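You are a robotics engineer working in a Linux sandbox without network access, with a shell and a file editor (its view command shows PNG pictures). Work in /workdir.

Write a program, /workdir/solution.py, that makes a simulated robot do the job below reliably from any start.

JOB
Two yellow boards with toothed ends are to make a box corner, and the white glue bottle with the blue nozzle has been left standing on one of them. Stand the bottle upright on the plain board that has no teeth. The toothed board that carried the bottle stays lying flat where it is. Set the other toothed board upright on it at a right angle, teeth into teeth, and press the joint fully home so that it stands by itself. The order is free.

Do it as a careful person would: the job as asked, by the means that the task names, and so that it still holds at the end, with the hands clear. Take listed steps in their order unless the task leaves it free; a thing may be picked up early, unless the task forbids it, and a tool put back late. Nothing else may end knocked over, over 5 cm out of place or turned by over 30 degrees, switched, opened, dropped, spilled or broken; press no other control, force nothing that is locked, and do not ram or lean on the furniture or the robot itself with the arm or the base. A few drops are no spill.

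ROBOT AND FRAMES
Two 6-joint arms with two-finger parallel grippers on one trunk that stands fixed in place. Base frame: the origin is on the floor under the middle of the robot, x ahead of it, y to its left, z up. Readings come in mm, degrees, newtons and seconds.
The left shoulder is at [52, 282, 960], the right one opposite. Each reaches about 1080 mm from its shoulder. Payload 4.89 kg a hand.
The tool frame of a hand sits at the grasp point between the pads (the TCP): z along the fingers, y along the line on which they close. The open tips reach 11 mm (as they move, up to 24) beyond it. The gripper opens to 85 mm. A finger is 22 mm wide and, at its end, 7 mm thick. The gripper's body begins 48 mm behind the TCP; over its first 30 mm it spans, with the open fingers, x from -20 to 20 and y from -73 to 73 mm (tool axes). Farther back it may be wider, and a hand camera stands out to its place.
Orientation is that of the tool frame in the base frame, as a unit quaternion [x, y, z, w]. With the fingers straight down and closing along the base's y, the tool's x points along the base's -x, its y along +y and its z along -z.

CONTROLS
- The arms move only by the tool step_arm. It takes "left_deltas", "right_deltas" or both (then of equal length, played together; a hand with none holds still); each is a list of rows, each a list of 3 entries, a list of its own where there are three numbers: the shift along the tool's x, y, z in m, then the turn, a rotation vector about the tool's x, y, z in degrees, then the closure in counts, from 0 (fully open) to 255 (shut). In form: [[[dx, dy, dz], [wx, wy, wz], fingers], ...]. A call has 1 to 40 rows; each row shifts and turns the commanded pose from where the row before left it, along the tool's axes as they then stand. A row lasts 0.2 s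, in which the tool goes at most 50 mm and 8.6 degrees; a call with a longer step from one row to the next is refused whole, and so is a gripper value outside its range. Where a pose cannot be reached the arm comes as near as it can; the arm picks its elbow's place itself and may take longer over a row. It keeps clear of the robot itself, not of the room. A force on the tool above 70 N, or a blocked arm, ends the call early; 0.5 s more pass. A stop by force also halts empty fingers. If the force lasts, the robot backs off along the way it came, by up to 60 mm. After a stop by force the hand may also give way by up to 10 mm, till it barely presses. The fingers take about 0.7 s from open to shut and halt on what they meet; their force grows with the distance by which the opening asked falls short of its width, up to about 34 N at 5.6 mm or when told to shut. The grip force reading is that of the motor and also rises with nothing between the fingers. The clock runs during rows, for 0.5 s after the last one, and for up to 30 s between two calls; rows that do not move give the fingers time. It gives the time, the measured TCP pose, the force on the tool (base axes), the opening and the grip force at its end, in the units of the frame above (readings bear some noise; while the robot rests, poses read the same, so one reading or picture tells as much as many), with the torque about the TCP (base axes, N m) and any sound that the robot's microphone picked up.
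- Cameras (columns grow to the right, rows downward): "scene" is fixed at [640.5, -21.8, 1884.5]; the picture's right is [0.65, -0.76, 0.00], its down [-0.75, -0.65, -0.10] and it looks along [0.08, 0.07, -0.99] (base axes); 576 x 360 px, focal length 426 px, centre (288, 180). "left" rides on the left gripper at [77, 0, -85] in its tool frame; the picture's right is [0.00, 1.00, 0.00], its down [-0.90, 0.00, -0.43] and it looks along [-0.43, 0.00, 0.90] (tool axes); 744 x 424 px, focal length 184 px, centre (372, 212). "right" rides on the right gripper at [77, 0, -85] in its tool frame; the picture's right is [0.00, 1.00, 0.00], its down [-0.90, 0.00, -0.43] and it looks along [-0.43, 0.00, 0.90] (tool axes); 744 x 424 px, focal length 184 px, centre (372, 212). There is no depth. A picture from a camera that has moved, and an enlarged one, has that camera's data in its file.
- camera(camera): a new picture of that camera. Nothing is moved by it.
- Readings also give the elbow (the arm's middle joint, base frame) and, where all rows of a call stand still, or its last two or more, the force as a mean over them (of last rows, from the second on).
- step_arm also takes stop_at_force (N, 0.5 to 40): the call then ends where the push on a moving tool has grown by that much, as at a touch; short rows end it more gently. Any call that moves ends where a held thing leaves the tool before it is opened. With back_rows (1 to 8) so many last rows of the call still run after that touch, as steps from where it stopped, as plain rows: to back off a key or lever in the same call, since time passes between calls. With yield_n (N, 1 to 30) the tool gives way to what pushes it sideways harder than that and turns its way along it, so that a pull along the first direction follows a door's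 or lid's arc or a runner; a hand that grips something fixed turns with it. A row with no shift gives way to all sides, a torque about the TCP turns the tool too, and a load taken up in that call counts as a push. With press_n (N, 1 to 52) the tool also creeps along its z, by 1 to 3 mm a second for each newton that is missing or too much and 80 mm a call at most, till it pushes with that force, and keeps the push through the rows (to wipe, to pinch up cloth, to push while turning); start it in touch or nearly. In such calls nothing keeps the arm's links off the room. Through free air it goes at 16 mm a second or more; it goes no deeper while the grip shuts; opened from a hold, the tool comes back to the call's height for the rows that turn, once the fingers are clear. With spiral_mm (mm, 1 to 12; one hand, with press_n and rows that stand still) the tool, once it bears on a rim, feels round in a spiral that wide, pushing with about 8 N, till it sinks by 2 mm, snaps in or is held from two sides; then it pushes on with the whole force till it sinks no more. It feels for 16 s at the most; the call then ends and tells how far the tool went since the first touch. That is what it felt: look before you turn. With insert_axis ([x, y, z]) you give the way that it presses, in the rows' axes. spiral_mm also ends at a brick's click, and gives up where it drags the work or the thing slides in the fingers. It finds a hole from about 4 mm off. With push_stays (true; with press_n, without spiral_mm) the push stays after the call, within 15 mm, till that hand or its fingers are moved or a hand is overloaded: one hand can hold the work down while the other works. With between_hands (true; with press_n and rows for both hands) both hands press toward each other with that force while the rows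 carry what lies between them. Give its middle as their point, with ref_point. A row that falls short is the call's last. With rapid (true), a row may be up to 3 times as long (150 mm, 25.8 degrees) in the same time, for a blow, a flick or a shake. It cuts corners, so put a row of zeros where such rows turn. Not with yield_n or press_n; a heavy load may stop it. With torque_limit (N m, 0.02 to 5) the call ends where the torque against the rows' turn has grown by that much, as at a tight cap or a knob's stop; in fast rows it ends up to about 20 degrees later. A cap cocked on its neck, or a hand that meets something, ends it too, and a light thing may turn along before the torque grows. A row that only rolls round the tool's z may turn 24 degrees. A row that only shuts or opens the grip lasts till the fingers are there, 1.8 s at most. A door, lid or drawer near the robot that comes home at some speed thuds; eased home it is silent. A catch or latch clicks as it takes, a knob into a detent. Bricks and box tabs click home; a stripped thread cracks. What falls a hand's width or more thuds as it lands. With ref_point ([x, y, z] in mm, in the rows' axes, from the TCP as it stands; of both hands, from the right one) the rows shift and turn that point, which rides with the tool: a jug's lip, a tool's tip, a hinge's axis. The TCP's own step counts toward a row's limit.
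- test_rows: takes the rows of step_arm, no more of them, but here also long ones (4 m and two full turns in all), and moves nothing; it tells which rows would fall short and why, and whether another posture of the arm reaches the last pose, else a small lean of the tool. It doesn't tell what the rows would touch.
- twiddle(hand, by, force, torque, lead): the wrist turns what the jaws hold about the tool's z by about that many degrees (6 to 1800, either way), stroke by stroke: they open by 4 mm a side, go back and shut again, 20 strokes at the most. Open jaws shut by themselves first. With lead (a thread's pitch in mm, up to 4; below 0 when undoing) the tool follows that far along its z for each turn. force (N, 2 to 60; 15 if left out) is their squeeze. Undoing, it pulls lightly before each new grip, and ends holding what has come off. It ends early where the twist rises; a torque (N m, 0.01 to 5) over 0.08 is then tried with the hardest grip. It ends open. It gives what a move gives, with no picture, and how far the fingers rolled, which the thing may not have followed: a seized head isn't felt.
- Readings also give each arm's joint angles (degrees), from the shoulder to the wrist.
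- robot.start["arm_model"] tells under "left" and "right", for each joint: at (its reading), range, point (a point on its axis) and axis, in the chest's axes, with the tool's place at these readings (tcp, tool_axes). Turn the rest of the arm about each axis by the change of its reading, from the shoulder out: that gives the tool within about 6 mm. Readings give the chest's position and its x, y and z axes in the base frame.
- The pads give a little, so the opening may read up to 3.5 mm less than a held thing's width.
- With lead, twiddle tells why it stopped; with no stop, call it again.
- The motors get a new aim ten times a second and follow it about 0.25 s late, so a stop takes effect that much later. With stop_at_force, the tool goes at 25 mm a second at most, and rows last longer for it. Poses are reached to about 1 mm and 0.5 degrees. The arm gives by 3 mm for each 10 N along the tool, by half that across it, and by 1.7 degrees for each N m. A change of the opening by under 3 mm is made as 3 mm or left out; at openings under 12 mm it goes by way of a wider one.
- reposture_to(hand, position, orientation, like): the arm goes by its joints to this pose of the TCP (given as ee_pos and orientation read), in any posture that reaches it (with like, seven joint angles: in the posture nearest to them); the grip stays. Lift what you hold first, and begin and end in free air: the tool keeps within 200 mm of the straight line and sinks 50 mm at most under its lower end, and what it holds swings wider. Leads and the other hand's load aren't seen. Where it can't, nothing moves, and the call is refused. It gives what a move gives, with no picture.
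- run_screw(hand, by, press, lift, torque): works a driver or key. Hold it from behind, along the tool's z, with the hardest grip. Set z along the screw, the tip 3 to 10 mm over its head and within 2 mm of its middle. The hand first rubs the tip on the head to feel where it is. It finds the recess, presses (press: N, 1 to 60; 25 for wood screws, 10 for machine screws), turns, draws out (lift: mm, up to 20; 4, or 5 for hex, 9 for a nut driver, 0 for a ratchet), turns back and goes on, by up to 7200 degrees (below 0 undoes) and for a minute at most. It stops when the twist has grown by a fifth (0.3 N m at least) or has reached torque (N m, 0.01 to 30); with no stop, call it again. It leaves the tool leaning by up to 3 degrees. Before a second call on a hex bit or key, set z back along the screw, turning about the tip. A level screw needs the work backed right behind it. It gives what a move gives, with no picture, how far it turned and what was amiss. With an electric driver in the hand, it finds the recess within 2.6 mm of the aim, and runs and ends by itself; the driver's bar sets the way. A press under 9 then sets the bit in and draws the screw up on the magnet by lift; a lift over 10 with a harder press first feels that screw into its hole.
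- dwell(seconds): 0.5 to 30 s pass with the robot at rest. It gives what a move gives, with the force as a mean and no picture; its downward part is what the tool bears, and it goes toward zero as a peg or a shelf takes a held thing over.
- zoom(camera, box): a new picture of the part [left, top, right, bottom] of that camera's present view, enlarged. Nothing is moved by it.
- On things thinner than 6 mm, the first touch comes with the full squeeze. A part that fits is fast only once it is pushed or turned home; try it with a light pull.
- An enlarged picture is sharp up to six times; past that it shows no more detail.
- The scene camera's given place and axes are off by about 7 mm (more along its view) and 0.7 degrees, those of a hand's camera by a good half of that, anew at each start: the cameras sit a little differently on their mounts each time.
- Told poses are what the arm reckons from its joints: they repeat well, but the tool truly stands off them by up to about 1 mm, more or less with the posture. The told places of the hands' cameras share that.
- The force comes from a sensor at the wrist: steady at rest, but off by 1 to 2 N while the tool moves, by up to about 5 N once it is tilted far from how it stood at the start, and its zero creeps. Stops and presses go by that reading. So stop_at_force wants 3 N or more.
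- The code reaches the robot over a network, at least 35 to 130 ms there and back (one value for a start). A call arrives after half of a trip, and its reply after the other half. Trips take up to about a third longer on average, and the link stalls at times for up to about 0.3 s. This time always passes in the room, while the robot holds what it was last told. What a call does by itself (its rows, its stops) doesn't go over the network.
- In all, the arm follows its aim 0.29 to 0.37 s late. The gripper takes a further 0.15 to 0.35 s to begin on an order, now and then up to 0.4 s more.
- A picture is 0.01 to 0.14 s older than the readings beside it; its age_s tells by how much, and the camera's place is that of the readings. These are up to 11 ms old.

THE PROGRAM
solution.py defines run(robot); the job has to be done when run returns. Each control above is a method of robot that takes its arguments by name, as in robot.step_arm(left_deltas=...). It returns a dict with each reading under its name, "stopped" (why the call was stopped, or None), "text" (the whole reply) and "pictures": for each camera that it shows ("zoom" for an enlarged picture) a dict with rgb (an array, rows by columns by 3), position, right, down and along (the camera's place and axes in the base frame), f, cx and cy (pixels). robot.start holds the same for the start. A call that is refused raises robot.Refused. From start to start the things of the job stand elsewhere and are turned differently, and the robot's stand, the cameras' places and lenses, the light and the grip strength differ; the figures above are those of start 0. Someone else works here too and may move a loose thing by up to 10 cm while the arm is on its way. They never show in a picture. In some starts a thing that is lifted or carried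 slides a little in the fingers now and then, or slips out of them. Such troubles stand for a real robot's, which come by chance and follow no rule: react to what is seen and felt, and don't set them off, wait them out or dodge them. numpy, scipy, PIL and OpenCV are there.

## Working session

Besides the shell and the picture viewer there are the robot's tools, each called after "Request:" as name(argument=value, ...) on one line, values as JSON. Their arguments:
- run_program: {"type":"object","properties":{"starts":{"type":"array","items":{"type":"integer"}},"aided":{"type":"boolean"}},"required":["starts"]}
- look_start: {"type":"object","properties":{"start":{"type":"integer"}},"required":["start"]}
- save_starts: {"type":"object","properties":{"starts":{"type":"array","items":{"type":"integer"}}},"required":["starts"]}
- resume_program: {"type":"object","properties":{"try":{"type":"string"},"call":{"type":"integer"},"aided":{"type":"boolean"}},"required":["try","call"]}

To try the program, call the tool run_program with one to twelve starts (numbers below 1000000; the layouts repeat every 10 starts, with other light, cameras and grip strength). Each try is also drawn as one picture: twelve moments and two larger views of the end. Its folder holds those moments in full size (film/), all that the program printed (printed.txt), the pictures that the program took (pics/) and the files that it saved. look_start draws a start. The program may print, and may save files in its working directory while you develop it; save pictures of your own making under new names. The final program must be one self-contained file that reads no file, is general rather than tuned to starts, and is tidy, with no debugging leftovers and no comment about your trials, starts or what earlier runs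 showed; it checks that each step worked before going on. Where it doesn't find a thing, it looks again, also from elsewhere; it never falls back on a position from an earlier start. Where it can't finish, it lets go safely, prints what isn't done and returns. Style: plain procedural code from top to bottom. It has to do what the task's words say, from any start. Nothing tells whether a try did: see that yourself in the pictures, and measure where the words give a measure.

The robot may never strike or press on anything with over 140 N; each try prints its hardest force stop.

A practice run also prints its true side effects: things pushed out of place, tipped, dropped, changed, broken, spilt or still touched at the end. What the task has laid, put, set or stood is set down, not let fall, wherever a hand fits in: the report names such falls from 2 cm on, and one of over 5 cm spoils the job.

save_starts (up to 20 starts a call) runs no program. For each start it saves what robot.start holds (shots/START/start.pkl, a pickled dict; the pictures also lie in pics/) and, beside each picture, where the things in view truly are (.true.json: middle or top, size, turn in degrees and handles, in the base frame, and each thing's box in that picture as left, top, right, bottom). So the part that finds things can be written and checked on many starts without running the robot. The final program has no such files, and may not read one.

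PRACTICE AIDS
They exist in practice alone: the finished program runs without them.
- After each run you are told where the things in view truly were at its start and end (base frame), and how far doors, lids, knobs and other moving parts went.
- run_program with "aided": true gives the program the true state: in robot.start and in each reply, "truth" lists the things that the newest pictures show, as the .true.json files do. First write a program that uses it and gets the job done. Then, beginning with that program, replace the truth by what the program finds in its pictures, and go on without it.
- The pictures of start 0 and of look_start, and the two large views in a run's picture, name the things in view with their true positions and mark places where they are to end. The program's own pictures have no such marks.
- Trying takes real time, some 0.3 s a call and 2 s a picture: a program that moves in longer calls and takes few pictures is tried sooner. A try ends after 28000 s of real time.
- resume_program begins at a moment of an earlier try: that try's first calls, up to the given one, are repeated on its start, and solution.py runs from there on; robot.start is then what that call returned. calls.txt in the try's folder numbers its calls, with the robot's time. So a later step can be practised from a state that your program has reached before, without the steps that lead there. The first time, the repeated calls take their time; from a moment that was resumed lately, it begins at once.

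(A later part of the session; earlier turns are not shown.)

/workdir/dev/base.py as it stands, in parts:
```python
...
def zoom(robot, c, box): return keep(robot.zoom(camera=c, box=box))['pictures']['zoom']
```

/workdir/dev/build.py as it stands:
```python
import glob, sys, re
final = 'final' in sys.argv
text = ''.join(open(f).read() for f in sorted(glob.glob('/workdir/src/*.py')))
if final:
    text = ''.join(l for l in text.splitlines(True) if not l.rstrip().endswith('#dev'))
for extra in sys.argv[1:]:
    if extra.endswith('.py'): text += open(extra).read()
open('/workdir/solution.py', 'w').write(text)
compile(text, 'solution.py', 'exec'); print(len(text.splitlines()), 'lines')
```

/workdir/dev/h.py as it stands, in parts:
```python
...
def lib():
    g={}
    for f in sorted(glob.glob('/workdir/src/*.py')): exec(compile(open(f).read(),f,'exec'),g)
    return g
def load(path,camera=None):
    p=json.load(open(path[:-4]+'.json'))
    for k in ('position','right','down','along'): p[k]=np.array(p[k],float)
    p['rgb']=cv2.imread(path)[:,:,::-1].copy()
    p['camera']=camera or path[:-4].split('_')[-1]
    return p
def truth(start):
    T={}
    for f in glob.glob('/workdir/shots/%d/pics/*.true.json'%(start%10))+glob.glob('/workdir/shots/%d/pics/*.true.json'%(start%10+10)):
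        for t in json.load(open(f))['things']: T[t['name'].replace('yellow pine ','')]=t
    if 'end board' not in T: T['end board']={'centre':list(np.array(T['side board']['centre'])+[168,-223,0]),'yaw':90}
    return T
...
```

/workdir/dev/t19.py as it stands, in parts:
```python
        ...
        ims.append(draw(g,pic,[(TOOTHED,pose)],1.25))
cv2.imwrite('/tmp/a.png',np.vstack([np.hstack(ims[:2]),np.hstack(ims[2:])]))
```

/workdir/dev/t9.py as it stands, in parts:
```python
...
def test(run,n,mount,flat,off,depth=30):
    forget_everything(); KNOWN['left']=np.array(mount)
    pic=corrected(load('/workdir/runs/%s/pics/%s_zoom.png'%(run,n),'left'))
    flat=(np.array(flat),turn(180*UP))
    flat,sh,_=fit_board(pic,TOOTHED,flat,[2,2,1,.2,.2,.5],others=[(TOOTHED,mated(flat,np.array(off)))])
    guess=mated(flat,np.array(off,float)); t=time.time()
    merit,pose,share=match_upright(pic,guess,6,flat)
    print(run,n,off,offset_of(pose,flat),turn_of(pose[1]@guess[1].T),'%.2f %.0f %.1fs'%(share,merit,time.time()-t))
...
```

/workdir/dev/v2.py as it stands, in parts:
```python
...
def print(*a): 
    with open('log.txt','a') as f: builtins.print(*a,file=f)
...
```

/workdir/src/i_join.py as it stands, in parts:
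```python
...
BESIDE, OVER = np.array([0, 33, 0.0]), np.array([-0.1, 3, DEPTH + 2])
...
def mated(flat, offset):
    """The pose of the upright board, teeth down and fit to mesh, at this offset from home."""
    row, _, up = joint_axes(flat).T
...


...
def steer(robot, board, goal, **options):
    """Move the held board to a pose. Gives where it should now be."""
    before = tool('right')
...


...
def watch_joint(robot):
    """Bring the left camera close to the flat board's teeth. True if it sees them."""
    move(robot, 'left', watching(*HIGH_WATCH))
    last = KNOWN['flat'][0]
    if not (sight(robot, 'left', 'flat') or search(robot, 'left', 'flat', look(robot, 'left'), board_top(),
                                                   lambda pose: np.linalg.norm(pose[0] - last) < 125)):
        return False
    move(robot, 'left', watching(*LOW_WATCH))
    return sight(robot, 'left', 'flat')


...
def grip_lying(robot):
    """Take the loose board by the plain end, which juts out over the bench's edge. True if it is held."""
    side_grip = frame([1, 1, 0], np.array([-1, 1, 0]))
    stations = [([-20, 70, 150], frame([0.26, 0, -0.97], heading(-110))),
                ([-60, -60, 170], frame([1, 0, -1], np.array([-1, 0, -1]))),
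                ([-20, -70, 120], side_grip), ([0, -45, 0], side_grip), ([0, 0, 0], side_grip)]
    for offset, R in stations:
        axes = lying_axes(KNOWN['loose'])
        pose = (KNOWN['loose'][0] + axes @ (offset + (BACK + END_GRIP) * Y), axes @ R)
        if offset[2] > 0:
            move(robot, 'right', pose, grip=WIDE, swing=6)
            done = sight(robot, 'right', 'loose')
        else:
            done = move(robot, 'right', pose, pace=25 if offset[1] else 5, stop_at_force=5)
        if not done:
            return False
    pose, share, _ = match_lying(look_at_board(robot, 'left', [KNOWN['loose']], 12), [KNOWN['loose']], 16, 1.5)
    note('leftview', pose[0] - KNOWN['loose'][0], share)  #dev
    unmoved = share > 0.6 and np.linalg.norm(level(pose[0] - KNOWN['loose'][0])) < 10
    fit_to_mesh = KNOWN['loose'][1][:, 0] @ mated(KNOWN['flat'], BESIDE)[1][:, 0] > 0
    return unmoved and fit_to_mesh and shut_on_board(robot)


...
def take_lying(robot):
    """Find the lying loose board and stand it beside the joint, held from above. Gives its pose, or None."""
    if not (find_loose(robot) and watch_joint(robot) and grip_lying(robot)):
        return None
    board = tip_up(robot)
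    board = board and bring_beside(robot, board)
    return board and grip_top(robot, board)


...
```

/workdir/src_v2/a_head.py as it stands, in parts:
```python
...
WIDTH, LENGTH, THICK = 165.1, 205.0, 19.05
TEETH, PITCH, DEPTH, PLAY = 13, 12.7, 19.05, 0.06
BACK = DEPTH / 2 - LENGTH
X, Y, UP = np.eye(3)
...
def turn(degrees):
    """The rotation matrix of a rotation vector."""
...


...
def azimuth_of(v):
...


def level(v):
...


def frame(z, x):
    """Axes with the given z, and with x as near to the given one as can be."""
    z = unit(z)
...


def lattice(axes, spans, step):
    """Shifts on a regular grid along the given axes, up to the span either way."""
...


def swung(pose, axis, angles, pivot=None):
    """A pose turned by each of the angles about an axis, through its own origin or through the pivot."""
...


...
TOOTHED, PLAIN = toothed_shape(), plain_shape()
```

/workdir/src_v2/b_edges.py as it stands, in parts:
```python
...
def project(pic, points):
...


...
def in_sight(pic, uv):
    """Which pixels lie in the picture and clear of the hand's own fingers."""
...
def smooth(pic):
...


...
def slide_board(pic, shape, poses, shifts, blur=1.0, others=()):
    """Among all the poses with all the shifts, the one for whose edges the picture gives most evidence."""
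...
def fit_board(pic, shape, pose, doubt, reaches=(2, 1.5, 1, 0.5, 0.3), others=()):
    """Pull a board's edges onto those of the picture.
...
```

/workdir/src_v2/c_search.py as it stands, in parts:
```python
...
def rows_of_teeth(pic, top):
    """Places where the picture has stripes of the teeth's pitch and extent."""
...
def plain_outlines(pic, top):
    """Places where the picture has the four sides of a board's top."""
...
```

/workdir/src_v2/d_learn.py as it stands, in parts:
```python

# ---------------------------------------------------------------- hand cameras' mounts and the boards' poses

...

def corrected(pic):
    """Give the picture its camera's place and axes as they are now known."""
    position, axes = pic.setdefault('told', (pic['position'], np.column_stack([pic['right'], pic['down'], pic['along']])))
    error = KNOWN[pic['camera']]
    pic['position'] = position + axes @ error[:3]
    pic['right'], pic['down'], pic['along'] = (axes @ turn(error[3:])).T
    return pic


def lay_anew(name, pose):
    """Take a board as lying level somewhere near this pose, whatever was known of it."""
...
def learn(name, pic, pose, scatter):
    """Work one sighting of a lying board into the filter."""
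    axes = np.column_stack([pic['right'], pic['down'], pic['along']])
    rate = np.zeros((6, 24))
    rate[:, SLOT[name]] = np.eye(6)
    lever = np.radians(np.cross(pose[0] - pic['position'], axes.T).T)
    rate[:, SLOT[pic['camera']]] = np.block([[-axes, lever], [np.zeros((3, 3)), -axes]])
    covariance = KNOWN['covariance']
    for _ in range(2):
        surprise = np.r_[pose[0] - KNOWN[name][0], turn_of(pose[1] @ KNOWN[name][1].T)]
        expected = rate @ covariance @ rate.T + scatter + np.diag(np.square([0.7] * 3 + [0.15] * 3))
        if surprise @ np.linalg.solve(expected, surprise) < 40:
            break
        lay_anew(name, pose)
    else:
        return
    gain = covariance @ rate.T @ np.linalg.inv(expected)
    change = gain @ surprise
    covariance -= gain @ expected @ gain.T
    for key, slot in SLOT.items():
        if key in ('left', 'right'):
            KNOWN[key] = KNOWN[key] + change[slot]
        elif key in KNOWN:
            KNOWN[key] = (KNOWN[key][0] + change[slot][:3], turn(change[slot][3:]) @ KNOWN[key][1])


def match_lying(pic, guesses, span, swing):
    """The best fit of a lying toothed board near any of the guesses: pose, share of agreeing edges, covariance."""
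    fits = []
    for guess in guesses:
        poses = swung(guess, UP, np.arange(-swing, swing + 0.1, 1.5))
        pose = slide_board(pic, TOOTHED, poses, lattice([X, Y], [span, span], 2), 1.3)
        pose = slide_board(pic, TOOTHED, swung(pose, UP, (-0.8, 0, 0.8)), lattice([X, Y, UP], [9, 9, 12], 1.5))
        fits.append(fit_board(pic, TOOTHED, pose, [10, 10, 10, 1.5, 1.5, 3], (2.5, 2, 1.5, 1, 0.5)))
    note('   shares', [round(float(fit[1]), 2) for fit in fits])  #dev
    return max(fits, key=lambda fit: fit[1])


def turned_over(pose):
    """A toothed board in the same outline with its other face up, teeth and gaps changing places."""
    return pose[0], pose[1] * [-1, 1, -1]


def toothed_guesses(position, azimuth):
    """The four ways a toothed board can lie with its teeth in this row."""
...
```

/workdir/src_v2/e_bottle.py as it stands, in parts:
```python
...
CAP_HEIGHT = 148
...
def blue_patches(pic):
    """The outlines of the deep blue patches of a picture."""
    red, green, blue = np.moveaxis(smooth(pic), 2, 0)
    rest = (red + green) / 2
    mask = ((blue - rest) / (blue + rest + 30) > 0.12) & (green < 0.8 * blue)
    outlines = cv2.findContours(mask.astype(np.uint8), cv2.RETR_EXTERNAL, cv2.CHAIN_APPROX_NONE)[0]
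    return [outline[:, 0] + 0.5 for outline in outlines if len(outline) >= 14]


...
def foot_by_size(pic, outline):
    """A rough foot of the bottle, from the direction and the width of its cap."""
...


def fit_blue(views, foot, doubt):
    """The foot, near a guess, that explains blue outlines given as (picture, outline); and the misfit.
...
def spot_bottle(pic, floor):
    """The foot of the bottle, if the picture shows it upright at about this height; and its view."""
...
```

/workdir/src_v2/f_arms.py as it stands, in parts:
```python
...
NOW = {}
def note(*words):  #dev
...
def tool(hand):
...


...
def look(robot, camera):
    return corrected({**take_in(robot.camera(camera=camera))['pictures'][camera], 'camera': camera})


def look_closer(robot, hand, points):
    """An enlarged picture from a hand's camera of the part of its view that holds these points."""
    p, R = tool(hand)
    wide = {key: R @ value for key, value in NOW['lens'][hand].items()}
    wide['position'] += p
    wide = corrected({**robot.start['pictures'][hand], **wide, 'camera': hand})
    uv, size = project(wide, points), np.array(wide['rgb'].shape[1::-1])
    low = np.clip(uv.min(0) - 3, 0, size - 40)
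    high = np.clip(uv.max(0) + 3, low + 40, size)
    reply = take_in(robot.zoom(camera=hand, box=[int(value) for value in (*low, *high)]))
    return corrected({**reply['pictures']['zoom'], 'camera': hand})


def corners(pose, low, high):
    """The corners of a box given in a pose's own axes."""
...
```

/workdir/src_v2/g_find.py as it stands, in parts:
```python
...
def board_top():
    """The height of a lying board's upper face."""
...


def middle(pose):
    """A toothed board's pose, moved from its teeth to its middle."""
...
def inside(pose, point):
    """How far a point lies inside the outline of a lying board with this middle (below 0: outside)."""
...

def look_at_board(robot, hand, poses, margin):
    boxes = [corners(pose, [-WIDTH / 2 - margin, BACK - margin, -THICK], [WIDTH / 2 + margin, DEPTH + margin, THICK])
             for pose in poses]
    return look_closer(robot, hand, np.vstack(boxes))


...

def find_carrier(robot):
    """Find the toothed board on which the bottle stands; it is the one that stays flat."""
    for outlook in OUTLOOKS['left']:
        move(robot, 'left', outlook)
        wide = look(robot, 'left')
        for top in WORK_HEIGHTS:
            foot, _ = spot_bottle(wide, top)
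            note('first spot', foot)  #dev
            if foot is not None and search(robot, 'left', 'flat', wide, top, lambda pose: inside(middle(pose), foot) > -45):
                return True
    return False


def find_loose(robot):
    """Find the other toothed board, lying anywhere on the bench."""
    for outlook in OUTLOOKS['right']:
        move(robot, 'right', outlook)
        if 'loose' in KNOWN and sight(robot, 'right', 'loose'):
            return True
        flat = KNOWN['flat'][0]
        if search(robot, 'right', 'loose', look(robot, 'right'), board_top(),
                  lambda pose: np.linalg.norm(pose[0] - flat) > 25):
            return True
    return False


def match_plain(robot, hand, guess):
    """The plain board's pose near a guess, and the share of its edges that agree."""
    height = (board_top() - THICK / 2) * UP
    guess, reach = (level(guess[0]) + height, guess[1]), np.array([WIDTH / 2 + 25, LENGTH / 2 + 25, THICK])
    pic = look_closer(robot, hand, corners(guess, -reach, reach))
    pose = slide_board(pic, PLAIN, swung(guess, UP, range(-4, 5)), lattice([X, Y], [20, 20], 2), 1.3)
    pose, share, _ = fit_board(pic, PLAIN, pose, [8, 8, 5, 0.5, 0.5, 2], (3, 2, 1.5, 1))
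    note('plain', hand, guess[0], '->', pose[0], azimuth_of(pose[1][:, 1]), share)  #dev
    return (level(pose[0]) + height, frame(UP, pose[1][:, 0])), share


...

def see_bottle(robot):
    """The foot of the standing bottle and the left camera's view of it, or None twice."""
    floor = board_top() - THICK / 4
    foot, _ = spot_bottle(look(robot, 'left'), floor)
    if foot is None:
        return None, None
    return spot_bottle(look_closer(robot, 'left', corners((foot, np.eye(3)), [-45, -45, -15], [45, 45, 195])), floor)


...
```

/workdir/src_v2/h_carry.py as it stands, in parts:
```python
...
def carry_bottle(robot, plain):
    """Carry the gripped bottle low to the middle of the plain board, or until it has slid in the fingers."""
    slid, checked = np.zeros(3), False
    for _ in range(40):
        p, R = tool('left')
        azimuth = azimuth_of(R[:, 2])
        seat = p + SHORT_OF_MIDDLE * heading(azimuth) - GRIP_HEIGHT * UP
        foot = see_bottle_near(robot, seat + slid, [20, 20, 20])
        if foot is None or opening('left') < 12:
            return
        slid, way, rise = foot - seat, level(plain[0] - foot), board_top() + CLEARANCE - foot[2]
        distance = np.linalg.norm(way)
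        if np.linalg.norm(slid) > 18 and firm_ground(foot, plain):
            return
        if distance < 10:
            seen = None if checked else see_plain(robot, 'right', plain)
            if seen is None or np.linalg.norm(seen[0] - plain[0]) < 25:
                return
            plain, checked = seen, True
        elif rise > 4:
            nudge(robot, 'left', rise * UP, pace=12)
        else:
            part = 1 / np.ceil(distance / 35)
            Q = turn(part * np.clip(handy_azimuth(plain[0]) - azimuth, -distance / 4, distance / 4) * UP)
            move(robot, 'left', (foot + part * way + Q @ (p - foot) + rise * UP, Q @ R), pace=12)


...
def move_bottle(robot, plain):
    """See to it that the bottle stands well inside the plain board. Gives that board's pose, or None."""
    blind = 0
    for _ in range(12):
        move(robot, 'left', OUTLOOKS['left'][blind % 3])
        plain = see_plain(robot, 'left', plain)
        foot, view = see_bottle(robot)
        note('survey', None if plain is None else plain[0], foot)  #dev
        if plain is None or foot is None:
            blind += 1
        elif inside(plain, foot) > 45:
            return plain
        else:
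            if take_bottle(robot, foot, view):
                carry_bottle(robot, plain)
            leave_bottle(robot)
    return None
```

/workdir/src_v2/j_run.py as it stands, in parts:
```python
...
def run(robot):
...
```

```bash
cd /workdir && python3 - <<'E'
def swap(s,start,end,new):
    a=s.index(start); b=s.index(end,a) if end else len(s)
    return s[:a]+new+s[b:]

s=open('src/d_learn.py').read()
s=swap(s,"# ---------------------------------------------------------------- hand cameras","def corrected",'''# ---------------------------------------------------------------- the cameras' mounts and the boards' poses

# One Kalman filter holds, six numbers each, the errors of the cameras on their mounts
# and the poses of both toothed boards. Seeing a board from several sides sorts these apart.
MOUNT_DOUBT = {'left': [4, 4, 7] + [0.45] * 3, 'right': [4, 4, 7] + [0.45] * 3, 'scene': [8, 8, 15] + [0.8] * 3}
SLOT = {name: slice(6 * k, 6 * k + 6) for k, name in enumerate([*MOUNT_DOUBT, 'flat', 'loose'])}
KNOWN = {}


def forget_everything():
    KNOWN.clear()
    KNOWN['covariance'] = np.zeros((6 * len(SLOT), 6 * len(SLOT)))
    for camera, doubt in MOUNT_DOUBT.items():
        KNOWN[camera] = np.zeros(6)
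        KNOWN['covariance'][SLOT[camera], SLOT[camera]] = np.diag(np.square(doubt))


''')
s=s.replace("rate = np.zeros((6, 24))","rate = np.zeros((6, 6 * len(SLOT)))").replace("if key in ('left', 'right'):","if key in MOUNT_DOUBT:")
s=swap(s,"def match_lying","def turned_over",'''def match_lying(pic, guess, span=16, swing=1.5):
    """The fit of a lying toothed board near a guess: pose, share of agreeing edges, covariance."""
    poses = swung(guess, UP, np.arange(-swing, swing + 0.1, 1.5))
    pose = slide_board(pic, TOOTHED, poses, lattice([X, Y], [span, span], 2), 1.3)
    pose = slide_board(pic, TOOTHED, swung(pose, UP, (-0.8, 0, 0.8)), lattice([X, Y, UP], [9, 9, 12], 1.5))
    return fit_board(pic, TOOTHED, pose, [10, 10, 10, 1.5, 1.5, 3], (2.5, 2, 1.5, 1, 0.5))


''')
open('src/d_learn.py','w').write(s)

s=open('src/f_arms.py').read()
s=swap(s,"def look_closer","    uv, size = project",'''def look_closer(robot, camera, points):
    """An enlarged picture of the part of a camera's view that holds these points."""
    wide = {**robot.start['pictures'][camera], 'camera': camera}
    if camera != 'scene':
        p, R = tool(camera)
        wide.update({key: R @ value for key, value in NOW['lens'][camera].items()})
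        wide['position'] += p
    corrected(wide)
''')
s=s.replace("robot.zoom(camera=hand,","robot.zoom(camera=camera,").replace("'camera': hand})\n\n\ndef corners","'camera': camera})\n\n\ndef corners")
open('src/f_arms.py','w').write(s)

s=open('src/g_find.py').read()
s=swap(s,"def look_at_board","def find_carrier",'''def look_at_board(robot, camera, poses, margin):
    boxes = [corners(pose, [-WIDTH / 2 - margin, BACK - margin, -THICK], [WIDTH / 2 + margin, DEPTH + margin, THICK])
             for pose in poses]
    return look_closer(robot, camera, np.vstack(boxes))


def sight(robot, camera, name):
    """Measure a lying toothed board again where it was last seen. True if it is there."""
    span = 30 if camera == 'scene' else 16
    pic = look_at_board(robot, camera, [KNOWN[name]], span - 4)
    kept, other = (match_lying(pic, guess, span) for guess in (KNOWN[name], turned_over(KNOWN[name])))
    pose, share, scatter = other if other[1] > kept[1] + 0.04 else kept
    if share > 0.55:
        learn(name, pic, pose, scatter)
    note('sight', camera, name, share, other[1], pose[0], 'est', KNOWN[name][0], azimuth_of(KNOWN[name][1][:, 1]), pose[1][2, 2], 'mount', KNOWN[camera])  #dev
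    return share > 0.55


def search(robot, name, wide, top, is_it):
    """Search a hand camera's picture for the lying toothed board that passes the test. True if it is found."""
    for score, position, azimuth in rows_of_teeth(wide, top):
        guesses = [guess for guess in toothed_guesses(position, azimuth) if is_it(guess)]
        if score < 0.25 or not guesses:
            continue
        pic = look_at_board(robot, wide['camera'], guesses, 15)
        pose, share, scatter = max((match_lying(pic, guess, 20, 4.5) for guess in guesses), key=lambda fit: fit[1])
        note('search', wide['camera'], name, float(score), position, share, pose[0], azimuth_of(pose[1][:, 1]), pose[1][2, 2])  #dev
        if share > 0.6 and abs(pose[1][2, 2]) > 0.99:
            lay_anew(name, pose)
            learn(name, pic, pose, scatter)
            return True
    return False


''')
s=s.replace("search(robot, 'left', 'flat', wide, top,","search(robot, 'flat', wide, top,")
s=s.replace("""        if search(robot, 'right', 'loose', look(robot, 'right'), board_top(),
                  lambda pose: np.linalg.norm(pose[0] - flat) > 25):""","""        if search(robot, 'loose', look(robot, 'right'), board_top(), lambda pose: np.linalg.norm(pose[0] - flat) > 25):""")
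s=swap(s,"def match_plain","def see_bottle(",'''def match_plain(robot, camera, guess):
    """The plain board's pose near a guess, and the share of its edges that agree."""
    height = (board_top() - THICK / 2) * UP
    guess, reach = (level(guess[0]) + height, guess[1]), np.array([WIDTH / 2 + 25, LENGTH / 2 + 25, THICK])
    pic = look_closer(robot, camera, corners(guess, -reach, reach))
    pose = slide_board(pic, PLAIN, swung(guess, UP, range(-4, 5)), lattice([X, Y], [20, 20], 2), 1.3)
    pose, share, _ = fit_board(pic, PLAIN, pose, [8, 8, 5, 0.5, 0.5, 2], (3, 2, 1.5, 1))
    note('plain', camera, guess[0], '->', pose[0], azimuth_of(pose[1][:, 1]), share)  #dev
    return (level(pose[0]) + height, frame(UP, pose[1][:, 0])), share


def plain_guesses(robot, cameras, last):
    """Where each camera should look for the plain board: where it was, then at outlines off the toothed boards."""
    if last is not None:
        yield from ((camera, last) for camera in cameras)
    toothed = [middle(KNOWN[name]) for name in ('flat', 'loose') if name in KNOWN]
    for camera in cameras:
        outlines = [(position, turn(azimuth * UP)) for _, position, azimuth in plain_outlines(look(robot, camera), board_top())
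                    if all(inside(board, position) < -50 for board in toothed)]
        yield from ((camera, outline) for outline in outlines[:2])


def see_plain(robot, cameras, last):
    """The plain board as the best of these cameras sees it now, or None. last: where it was, if known."""
    best, best_share = None, 0.6
    for camera, guess in plain_guesses(robot, cameras, last):
        pose, share = match_plain(robot, camera, guess)
        if share > best_share:
            best, best_share = pose, share
        if share > 0.75:
            break
    return best


''')
open('src/g_find.py','w').write(s)

s=open('src/h_carry.py').read()
s=s.replace("see_plain(robot, 'right', plain)","see_plain(robot, ['right'], plain)").replace("see_plain(robot, 'left', plain)","see_plain(robot, ['left', 'scene'], plain)")
open('src/h_carry.py','w').write(s)

s=open('src/i_join.py').read()
s=s.replace("""    if not (sight(robot, 'left', 'flat') or search(robot, 'left', 'flat', look(robot, 'left'), board_top(),
                                                   lambda pose: np.linalg.norm(pose[0] - last) < 125)):""","""    if not (sight(robot, 'left', 'flat')
            or search(robot, 'flat', look(robot, 'left'), board_top(), lambda pose: np.linalg.norm(pose[0] - last) < 125)):""")
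s=s.replace("[KNOWN['loose']], 12), [KNOWN['loose']], 16, 1.5)","[KNOWN['loose']], 12), KNOWN['loose'])").replace("unmoved = share > 0.6","unmoved = share > 0.55")
open('src/i_join.py','w').write(s)

s=open('src/j_run.py').read()
s=s.replace("""        find_loose(robot)
        sight(robot, 'left', 'flat')
""","""        sight(robot, 'right', 'flat')
        sight(robot, 'scene', 'flat')
        if find_loose(robot):
            sight(robot, 'scene', 'loose')
""")
open('src/j_run.py','w').write(s)
E
sed -i 's/sights=\[float(l.split()\[4\]) for l in L if . sight . in l\]/sights=[float(l.split()[4]) for l in L if " sight " in l]/' dev/scan.py
python3 dev/build.py; grep -n "hand" src/f_arms.py | tail -5
```

```text
1214 lines
66:def nudge(robot, hand, shift, **options):
67:    p, R = tool(hand)
68:    return move(robot, hand, (p + shift, R), **options)
71:def fingers(robot, hand, grip):
72:    move(robot, hand, grip=grip)
```

Request:
run_program(starts=[43,157,198,175])

```text
start 43: the program ran to its end; ended at 220 s after 187 calls; force stops 0; side effects: none; picture: runs/024_start43/film.png
truly, at the start (base frame, mm): glue bottle middle [710.0, 30.0, 976.0], turned -90.0 degrees; uncut blank middle [762.0, 277.0, 879.0], turned -152.0 degrees; yellow pine side board middle [697.0, -10.0, 879.0], turned -90.0 degrees
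truly, at the end (base frame, mm): glue bottle middle [762.0, 276.0, 976.0], turned -71.0 degrees; uncut blank middle [762.0, 277.0, 879.0], turned -152.0 degrees; yellow pine side board middle [698.0, -9.0, 879.0], turned -90.0 degrees; yellow pine end board middle [698.0, -103.0, 973.0], turned -90.0 degrees

start 157: the program ran to its end; ended at 164 s after 138 calls; force stops 0; side effects: none; picture: runs/024_start157/film.png
truly, at the start (base frame, mm): glue bottle middle [710.0, 30.0, 976.0], turned -90.0 degrees; uncut blank middle [854.0, 377.0, 879.0], turned 51.0 degrees; yellow pine side board middle [697.0, -10.0, 879.0], turned -90.0 degrees; yellow pine end board middle [865.0, -233.0, 879.0], turned 90.0 degrees
truly, at the end (base frame, mm): glue bottle middle [853.0, 376.0, 976.0], turned -66.0 degrees; uncut blank middle [854.0, 377.0, 879.0], turned 51.0 degrees; yellow pine side board middle [698.0, -10.0, 879.0], turned -90.0 degrees; yellow pine end board middle [699.0, -103.0, 973.0], turned -90.0 degrees

start 198: the program ran to its end; ended at 156 s after 114 calls; force stops 0; side effects: none; picture: runs/024_start198/film.png
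truly, at the start (base frame, mm): glue bottle middle [760.0, 80.0, 976.0], turned -90.0 degrees; uncut blank middle [822.0, 318.0, 879.0], turned 52.0 degrees; yellow pine side board middle [747.0, 40.0, 879.0], turned -90.0 degrees
truly, at the end (base frame, mm): glue bottle middle [825.0, 315.0, 976.0], turned -67.0 degrees; uncut blank middle [822.0, 318.0, 879.0], turned 52.0 degrees; yellow pine side board middle [748.0, 40.0, 879.0], turned -90.0 degrees; yellow pine end board middle [748.0, -53.0, 973.0], turned -90.0 degrees

start 175: the program ran to its end; ended at 143 s after 115 calls; force stops 0; side effects: none; picture: runs/024_start175/film.png
truly, at the start (base frame, mm): glue bottle middle [710.0, -20.0, 976.0], turned -90.0 degrees; uncut blank middle [745.0, 256.0, 879.0], turned 89.0 degrees; yellow pine side board middle [697.0, -60.0, 879.0], turned -90.0 degrees; yellow pine end board middle [865.0, -283.0, 879.0], turned 90.0 degrees
truly, at the end (base frame, mm): glue bottle middle [747.0, 259.0, 976.0], turned -74.0 degrees; uncut blank middle [745.0, 256.0, 879.0], turned 89.0 degrees; yellow pine side board middle [698.0, -60.0, 879.0], turned -90.0 degrees; yellow pine end board middle [698.0, -153.0, 973.0], turned -90.0 degrees
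```

```bash
cd /workdir && python3 dev/scan.py 019; grep -vE " move " runs/019_start43/log.txt | cut -c1-190 | head -70
```

```text
grep: runs/019_start43/log.txt: No such file or directory
```

```bash
cd /workdir && ls runs | tail -8; python3 dev/scan.py 024; grep -vE " move | upright " runs/024_start43/log.txt | cut -c1-180 | head -90
```

```text
018_start51
018_start52
018_start53
018_start54
024_start157
024_start175
024_start198
024_start43
024_start43  True True 219.0 surv 9 srch 7 sight 0.53 plain 0.21 bmis 0.62 [] up 0.73 nj 7 fl 0.82 [-0.12, 0.44, -0.03] ['165s z8:-9 x-9 r-1'] ['snap'] stops []
024_start157  True True 163.2 surv 3 srch 2 sight 0.72 plain 0.21 bmis 0.26 [] up 0.83 nj 16 fl 0.81 [-0.12, 0.48, 0.21] [] ['snap'] stops []
024_start175  True True 142.8 surv 3 srch 2 sight 0.80 plain 0.52 bmis 0.36 [] up 0.79 nj 7 fl 0.85 [-0.19, 0.46, 0.3] ['91s z3:-4 x-1 r-0'] ['snap'] stops []
024_start198  True True 155.2 surv 3 srch 2 sight 0.77 plain 0.79 bmis 0.23 [] up 0.86 nj 10 fl 0.85 [-0.07, 0.41, 0.09] ['93s z5:-6 x-5 r-0'] ['snap'] stops []
   3.5 first spot None
   3.5 first spot None
   3.5 first spot None
   3.5 first spot None
   3.5 first spot None
   5.8 first spot [709.88, 27.65, 889.34]
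   5.8 search left flat 0.28 [866.0, -108.0, 880.48] 0.18 [884.6, -133.19, 878.49] -77.18 1.0
   5.8 first spot [719.68, 0.09, 869.99]
   5.8 search left flat 0.46 [882.0, -152.0, 860.48] 0.15 [876.35, -154.07, 875.05] -83.4 -1.0
   5.8 search left flat 0.29 [794.0, -144.0, 860.48] 0.2 [802.6, -159.29, 869.89] -86.62 -1.0
   5.8 search left flat 0.25 [872.0, -184.0, 860.48] 0.16 [888.49, -179.84, 848.57] -65.61 -1.0
   5.8 first spot None
   5.8 first spot [729.6, -27.98, 850.46]
   5.8 search left flat 0.26 [818.0, -188.0, 840.48] 0.18 [831.84, -204.8, 837.29] -79.5 -1.0
   5.8 first spot None
  13.5 first spot [704.97, 20.55, 889.91]
  13.5 search left flat 0.33 [682.0, -104.0, 880.48] 0.64 [697.48, -109.96, 872.87] -90.06 1.0
  13.5 sight right flat 0.75 0.62 [696.63, -104.13, 881.08] est [696.08, -104.68, 875.84] -89.85 1.0 mount [-1.18, -3.06, 3.54, 0.22, 0.05, 0.1]
  13.5 sight scene flat 0.97 0.82 [711.5, -85.94, 881.47] est [697.09, -104.03, 875.75] -89.9 1.0 mount [-3.75, -5.6, 7.7, 0.77, -0.52, -0.38]
  17.0 search right loose 0.48 [868.0, -142.0, 875.75] 0.91 [865.82, -140.88, 875.33] 90.12 1.0
  17.0 sight scene loose 0.76 0.51 [864.92, -140.12, 877.47] est [864.4, -140.08, 875.78] 90.13 1.0 mount [-6.95, -3.62, 7.75, 0.93, -0.3, -0.44]
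  21.1 plain left [1056.0, -606.0, 875.98] -> [1045.81, -611.25, 876.07] -149.81 0.21
  21.1 plain left [718.0, 230.0, 875.98] -> [720.06, 233.41, 876.49] 90.25 0.37
  21.1 plain scene [760.0, 276.0, 875.98] -> [760.36, 276.7, 876.82] -151.88 1.0
  21.1 survey [760.36, 276.7, 875.98] [714.27, 23.83, 881.3]
  28.4 sight left flat 0.73 0.6 [698.36, -108.68, 883.51] est [699.83, -105.69, 878.32] -89.92 1.0 mount [2.15, 5.5, -0.85, 0.03, 0.17, 0.27]
  28.4 two views [711.5, 29.97, 890.48] 0.59
  32.0 sight left flat 0.68 0.58 [699.47, -105.86, 878.89] est [699.51, -105.31, 878.93] -89.91 1.0 mount [1.74, 5.73, -1.55, 0.02, 0.23, 0.33]
  32.0 bottle [712.11, 27.31, 887.95] 0.28
  34.5 bottle [711.47, 29.27, 887.39] 0.21
  36.4 bottle [711.06, 30.18, 886.73] 0.16
  38.3 bottle [712.36, 29.73, 886.58] 0.18
  39.8 bottle [713.41, 30.56, 886.66] 0.18
  41.2 bottle [712.08, 29.29, 884.74] 0.28
  51.9 plain left [760.36, 276.7, 878.93] -> [762.83, 278.97, 878.07] -151.7 0.42
  51.9 plain scene [760.36, 276.7, 878.93] -> [763.97, 274.93, 879.56] -151.9 1.0
  51.9 survey [763.97, 274.93, 878.93] None
  54.3 plain left [763.97, 274.93, 878.93] -> [762.71, 274.95, 881.79] -151.88 0.39
  54.3 plain scene [763.97, 274.93, 878.93] -> [763.99, 274.94, 879.53] -151.89 1.0
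  54.3 survey [763.99, 274.94, 878.93] [717.62, 22.13, 883.95]
  58.8 sight left flat 0.53 0.37 [699.52, -104.95, 879.36] est [699.51, -105.31, 878.93] -89.91 1.0 mount [1.74, 5.73, -1.55, 0.02, 0.23, 0.33]
  64.4 plain left [763.99, 274.94, 878.93] -> [763.29, 275.5, 881.78] -151.85 0.34
  64.4 plain scene [763.99, 274.94, 878.93] -> [763.99, 274.96, 879.45] -151.89 1.0
  64.4 survey [763.99, 274.96, 878.93] [717.83, 22.23, 884.49]
  68.6 sight left flat 0.73 0.62 [699.7, -104.0, 880.91] est [699.43, -105.12, 879.29] -89.88 1.0 mount [2.1, 5.03, -1.5, -0.05, 0.21, 0.3]
  68.6 two views [713.64, 32.67, 891.77] 1.18
  74.0 plain left [763.99, 274.96, 879.29] -> [763.04, 275.81, 881.53] -151.84 0.44
  74.0 plain scene [763.99, 274.96, 879.29] -> [763.75, 275.13, 879.92] -151.87 1.0
  74.0 survey [763.75, 275.13, 879.29] [717.64, 22.42, 884.19]
  78.5 sight left flat 0.66 0.61 [699.35, -104.75, 879.7] est [699.38, -105.05, 879.38] -89.87 1.0 mount [2.12, 4.89, -1.58, -0.06, 0.21, 0.29]
  78.5 two views [713.44, 32.55, 891.9] 1.05
  84.2 plain left [763.75, 275.13, 879.38] -> [762.88, 275.76, 881.71] -151.83 0.35
  84.2 plain scene [763.75, 275.13, 879.38] -> [763.62, 275.22, 879.99] -151.86 1.0
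  84.2 survey [763.62, 275.22, 879.38] [717.37, 22.88, 884.73]
  88.5 sight left flat 0.68 0.61 [699.47, -104.73, 880.07] est [699.38, -105.03, 879.42] -89.86 1.0 mount [2.12, 4.7, -1.58, -0.09, 0.22, 0.29]
  88.5 two views [713.49, 32.36, 891.6] 0.81
  92.0 sight left flat 0.66 0.54 [699.24, -105.35, 879.23] est [699.34, -105.0, 879.44] -89.87 1.0 mount [1.91, 4.65, -1.68, -0.1, 0.23, 0.32]
  92.0 bottle [714.02, 28.03, 888.45] 0.62
  94.7 bottle [713.33, 29.95, 888.01] 0.19
  96.5 bottle [712.54, 30.66, 887.48] 0.16
  99.1 bottle [714.51, 29.95, 886.95] 0.21
 100.5 bottle [714.62, 30.01, 901.37] 0.2
 102.2 bottle [720.81, 61.16, 901.08] 0.15
 103.9 bottle [727.37, 91.38, 900.55] 0.17
 105.6 bottle [732.98, 122.0, 900.63] 0.18
 107.2 bottle [739.05, 152.35, 902.05] 0.16
 108.9 bottle [744.94, 182.79, 900.09] 0.18
 110.5 bottle [751.09, 213.49, 901.25] 0.17
 112.2 bottle [757.79, 244.25, 899.86] 0.19
 113.9 bottle [763.25, 275.7, 901.23] 0.17
 113.9 plain right [763.62, 275.22, 879.44] -> [763.52, 276.01, 878.74] -151.91 0.85
 126.1 plain left [763.62, 275.22, 879.44] -> [762.07, 275.13, 881.4] -151.85 0.39
 126.1 plain scene [763.62, 275.22, 879.44] -> [763.62, 275.29, 880.03] -151.86 1.0
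 126.1 survey [763.62, 275.29, 879.44] None
 129.1 plain left [763.62, 275.29, 879.44] -> [764.12, 275.27, 877.62] -152.05 0.47
 129.1 plain scene [763.62, 275.29, 879.44] -> [763.61, 275.27, 880.03] -151.86 1.0
 129.1 survey [763.61, 275.27, 879.44] [768.48, 275.94, 884.04]
 130.8 sight right loose 0.93 0.84 [867.66, -141.56, 879.21] est [867.65, -141.52, 879.22] 90.13 1.0 mount [-1.63, 1.51, 3.73, 0.22, 0.07, 0.17]
 134.3 sight left flat 0.77 0.71 [697.88, -104.6, 880.5] est [698.81, -104.66, 879.91] -89.93 1.0 mount [2.17, 4.31, -2.13, -0.15, 0.25, 0.38]
 136.9 sight left flat 0.73 0.61 [698.71, -105.0, 880.32] est [698.77, -104.65, 880.02] -89.95 1.0 mount [1.99, 3.99, -2.27, -0.19, 0.27, 0.4]
 140.6 sight right loose 0.97 0.97 [867.19, -135.35, 880.08] est [865.93, -139.21, 879.42] 90.09 1.0 mount [-1.26, -1.5, 2.23, 0.03, 0.2, 0.29]
 144.3 sight right loose 0.92 0.79 [863.44, -140.07, 879.8] est [865.42, -139.43, 878.94] 89.99 1.0 mount [-0.1, -1.87, 2.48, 0.06, 0.04, 0.32]
 148.9 sight right loose 0.92 0.7 [865.63, -138.35, 876.57] est [865.37, -138.9, 878.38] 89.94 1.0 mount [0.94, -1.73, 2.65, 0.11, -0.03, 0.31]
 158.1 leftview [1.71, -3.28, 1.57] 0.67
 181.8 joint [1.82, 33.01, 22.77] flat [698.94, -104.5, 880.21] 0.89
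 186.8 joint [-0.49, 2.2, 23.67] flat [698.88, -104.92, 880.12] 0.82
 188.7 joint [0.14, 2.45, 21.13] flat [698.93, -104.87, 880.12] 0.88
 191.4 joint [-0.04, 2.49, 15.88] flat [698.93, -105.05, 880.18] 0.88
 193.9 joint [0.18, 2.76, 7.95] flat [698.98, -105.0, 880.14] 0.97
 195.6 joint [-0.25, 0.37, 7.8] flat [699.0, -104.91, 880.15] 0.97
```

```bash
cd /workdir/dev && ls ../runs/024_start43/pics | grep png | head -64 | tr '\n' ' '; cat > t21.py <<'E'
from h import *
g=lib(); g['note']=lambda *a:None; globals().update({k:v for k,v in g.items() if not k.startswith('__')})
forget_everything()
T=[]
for f in sorted(glob.glob('/workdir/runs/024_start43/pics/*.png'))[:75]:
    if 'scene' in f or 'right' in f: continue
    pic=corrected(load(f,'left'))
    if pic['position'][2]>1500 or pic['position'][1]<-100 or pic['position'][2]<1150: continue
    pts=np.array([[711,30,889+h] for h in (120,185)]); uv=project(pic,pts)
    c=uv.mean(0); r=22*pic['f']/np.linalg.norm(pts[0]-pic['position'])*2
    if not in_sight(pic,uv).all(): continue
    k=110/r
    M=np.array([[k,0,110-k*(c[0]-.5)],[0,k,110-k*(c[1]-.5)]])
    im=cv2.warpAffine(pic['rgb'],M,(220,220),flags=cv2.INTER_NEAREST)[:,:,::-1].copy()
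    for o in blue_patches(pic):
        for u in (o-c)*k+110: cv2.circle(im,(int(u[0]),int(u[1])),1,(0,0,255),-1)
    foot,view=spot_bottle(pic,886)
    cv2.putText(im,f[-12:-4]+(' none' if foot is None else ' %.2f'%fit_blue([view],foot,[50,50,1])[1]),(5,15),0,0.5,(0,0,0),1); T.append(im)
T=T[:18]
while len(T)%6: T.append(T[0]*0)
cv2.imwrite('/tmp/a.png',np.vstack([np.hstack(T[k:k+6]) for k in range(0,len(T),6)]))
E
python3 t21.py
```

```text
000_left.png 000_right.png 000_scene.png 003_left.png 006_left.png 007_zoom.png 008_zoom.png 009_zoom.png 010_zoom.png 011_zoom.png 014_left.png 015_zoom.png 016_zoom.png 017_zoom.png 019_right.png 020_zoom.png 021_zoom.png 024_left.png 025_zoom.png 026_zoom.png 027_scene.png 028_zoom.png 029_left.png 030_zoom.png 033_zoom.png 034_left.png 035_zoom.png 037_zoom.png 038_left.png 041_left.png 043_left.png 045_left.png 048_left.png 050_left.png 056_zoom.png 057_zoom.png 058_left.png 061_zoom.png 062_zoom.png 063_left.png 064_zoom.png 066_zoom.png 067_left.png 069_zoom.png 073_zoom.png 074_zoom.png 075_left.png 076_zoom.png 078_zoom.png 079_left.png 080_zoom.png 084_zoom.png 085_zoom.png 086_left.png 087_zoom.png 090_zoom.png 091_left.png 092_zoom.png 096_zoom.png 097_zoom.png 098_left.png 099_zoom.png 101_zoom.png 102_left.png 
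```

View /tmp/a.png

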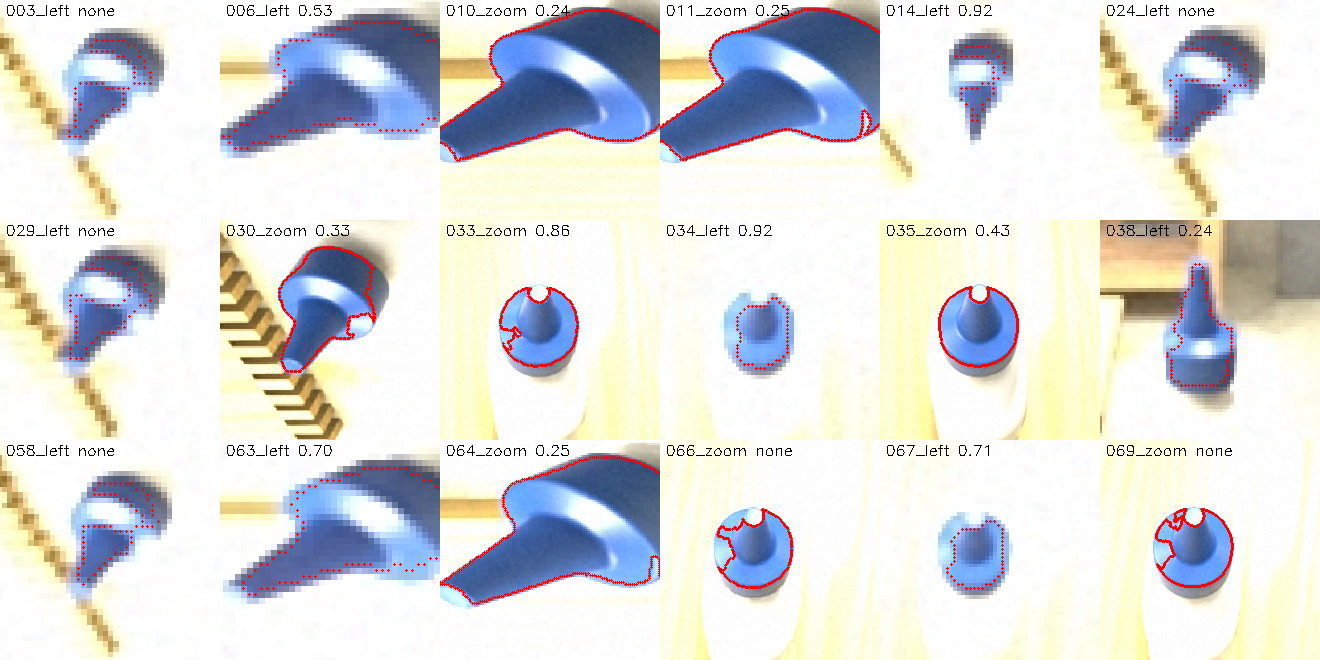

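```bash
cd /workdir/dev && cat > t22.py <<'E'
from h import *
from multiprocessing import Pool
g=lib(); g['note']=lambda *a:None; globals().update({k:v for k,v in g.items() if not k.startswith('__')})
forget_everything()
def maker(t,gr,close):
    def blue_patches(pic):
        red, green, blue = np.moveaxis(smooth(pic), 2, 0)
        if t is None:
            rest = (red + green) / 2
            mask = ((blue - rest) / (blue + rest + 30) > 0.12) & (green < 0.8 * blue)
        else: mask = ((blue - red) / (blue + red + 30) > t) & (green < gr * blue)
        outlines = cv2.findContours(mask.astype(np.uint8), cv2.RETR_EXTERNAL, cv2.CHAIN_APPROX_NONE)[0]
        return [outline[:, 0] + 0.5 for outline in outlines if len(outline) >= 14]
    return blue_patches
V=[(None,0,0),(0.12,0.9,0),(0.1,0.9,0),(0.08,0.9,0),(0.08,0.93,0),(0.06,0.93,0)]
def one(run):
    s=int(run.split('start')[1]); T=truth(s); a=np.array(T['glue bottle']['centre'])*[1,1,0]+[0,0,889]; b=np.array(T['uncut blank']['centre'])*[1,1,0]+[0,0,889]
    out=[]
    for f in sorted(glob.glob(run+'/pics/*left.png'))[1:]:
        pic=corrected(load(f)); high=pic['position'][2]>1150
        row=[]
        for v in V:
            g['blue_patches']=bp=maker(*v)
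            if high:
                foot,view=spot_bottle(pic,886)
                if foot is None: row.append((2,np.nan,np.nan))
                else: row.append((fit_blue([view],foot,[50,50,1])[1],min(np.linalg.norm(foot-a),np.linalg.norm(foot-b)),np.linalg.norm(foot_by_size(*view)-pic['position']+CAP_HEIGHT*UP)/np.linalg.norm(foot-pic['position']+CAP_HEIGHT*UP)))
            else:
                o=min(bp(pic),key=lambda o:np.linalg.norm(o.mean(0)-[372,110])-len(o)); foot,m=fit_blue([(pic,o)],foot_by_size(pic,o),[20,20,20])
                row.append((m,foot[2],np.linalg.norm(foot-pic['position']+CAP_HEIGHT*UP)))
        out.append((high,s,row))
    return out
runs=sorted(glob.glob('/workdir/runs/01[5-8]_*')+glob.glob('/workdir/runs/024_*'))
with Pool(os.cpu_count()) as p: R=sum(p.map(one,runs),[])
H=np.array([r[2] for r in R if r[0]]); L=np.array([r[2] for r in R if not r[0]]); S=np.array([r[1] for r in R if r[0]])
for k,v in enumerate(V):
    print(v,'high none',(H[:,k,0]>=1).sum(),'(43: %d)'%(H[S==43,k,0]>=1).sum(),'mis',np.percentile(H[S!=43,k,0],[50,95,100]),'43',np.percentile(H[S==43,k,0],[50,90]),'err',np.nanpercentile(H[:,k,1],[50,95,100]),'size',np.nanpercentile(H[:,k,2],[0,50,100]),'| low mis',np.percentile(L[:,k,0],[50,95,100]),'dz',np.percentile(L[:,k,1]-L[:,0,1],[1,50,99]))
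print(len(H),len(L))
E
time python3 t22.py
```

```text
(None, 0, 0) high none 15 (43: 15) mis [0.28 0.6  0.92] 43 [0.85 2.  ] err [  7.84  18.62 202.31] size [0.75 0.96 1.43] | low mis [0.16 0.25 0.52] dz [0. 0. 0.]
(0.12, 0.9, 0) high none 11 (43: 11) mis [0.26 0.48 0.63] 43 [0.47 2.  ] err [  7.55  17.82 202.64] size [0.72 0.93 1.11] | low mis [0.15 0.23 0.43] dz [0.05 0.16 3.26]
(0.1, 0.9, 0) high none 2 (43: 2) mis [0.26 0.45 0.72] 43 [0.37 0.89] err [  7.2   17.19 202.7 ] size [0.72 0.92 1.15] | low mis [0.15 0.22 0.43] dz [0.1  0.28 4.63]
(0.08, 0.9, 0) high none 0 (43: 0) mis [0.27 0.52 0.91] 43 [0.31 0.85] err [  6.94  16.96 202.69] size [0.69 0.9  1.15] | low mis [0.15 0.22 0.41] dz [0.14 0.39 6.24]
(0.08, 0.93, 0) high none 0 (43: 0) mis [0.28 0.52 0.91] 43 [0.29 0.55] err [  6.94  16.86 202.69] size [0.69 0.9  1.15] | low mis [0.15 0.22 0.41] dz [0.14 0.4  6.27]
(0.06, 0.93, 0) high none 1 (43: 0) mis [0.3  0.59 2.  ] 43 [0.26 0.46] err [  6.66  17.86 510.39] size [0.69 0.89 1.41] | low mis [0.15 0.25 5.07] dz [-5.85  0.51  8.19]
286 597
real	1m1.744s
user	1m53.376s
sys	0m1.276s
```

```bash
cd /workdir && python3 - <<'E'
s=open('src/e_bottle.py').read()
s=s.replace("""    rest = (red + green) / 2
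    mask = ((blue - rest) / (blue + rest + 30) > 0.12) & (green < 0.8 * blue)
""","""    mask = ((blue - red) / (blue + red + 30) > 0.1) & (green < 0.92 * blue)
""").replace("the deep blue patches","the blue patches")
open('src/e_bottle.py','w').write(s)
E
cat > dev/f1.py <<'E'


_count = {}
def _first(name):
    _count[name] = _count.get(name, 0) + 1
    return _count[name]
_bring, _mesh, _seat, _home = bring_beside, mesh_teeth, seat, press_home
def bring_beside(robot, board):
    if _first('bring') == 1:
        note('FAULT after tip up'); return None
    return _bring(robot, board)
def mesh_teeth(robot, board):
    n = _first('mesh')
    if n == 1:
        board = steer(robot, board, (board[0] + 23 * UP, board[1]))
        board = steer(robot, board, mated(KNOWN['flat'], OVER + 3 * X))
        note('FAULT on top of teeth'); return None
    return _mesh(robot, board)
def seat(robot, board):
    if _first('seat') == 1:
        note('FAULT meshed'); return None
    return _seat(robot, board)
def press_home(robot):
    done = _home(robot)
    if _first('home') == 1:
        note('FAULT home'); return False
    return done
E
python3 dev/build.py dev/f1.py
```

```text
1240 lines
```

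Request:
run_program(starts=[54,56])

```text
start 54: the program ran to its end; ended at 234 s after 162 calls; force stops 0; side effects: none; picture: runs/025_start54/film.png
truly, at the start (base frame, mm): glue bottle middle [660.0, -20.0, 976.0], turned -90.0 degrees; uncut blank middle [744.0, 406.0, 879.0], turned -60.0 degrees; yellow pine side board middle [647.0, -60.0, 879.0], turned -90.0 degrees; yellow pine end board middle [815.0, -283.0, 879.0], turned 90.0 degrees
truly, at the end (base frame, mm): glue bottle middle [742.0, 408.0, 976.0], turned -62.0 degrees; uncut blank middle [744.0, 406.0, 879.0], turned -60.0 degrees; yellow pine side board middle [648.0, -61.0, 879.0], turned -90.0 degrees; yellow pine end board middle [648.0, -154.0, 973.0], turned -90.0 degrees

start 56: the program ran to its end; ended at 243 s after 157 calls; force stops 0; side effects: none; picture: runs/025_start56/film.png
truly, at the start (base frame, mm): glue bottle middle [760.0, 80.0, 976.0], turned -90.0 degrees; uncut blank middle [863.0, 329.0, 879.0], turned 109.0 degrees; yellow pine side board middle [747.0, 40.0, 879.0], turned -90.0 degrees
truly, at the end (base frame, mm): glue bottle middle [861.0, 328.0, 976.0], turned -68.0 degrees; uncut blank middle [863.0, 329.0, 879.0], turned 109.0 degrees; yellow pine side board middle [748.0, 41.0, 879.0], turned -90.0 degrees; yellow pine end board middle [748.0, -52.0, 973.0], turned -90.0 degrees
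Not done: the toothed boards are not joined.
```

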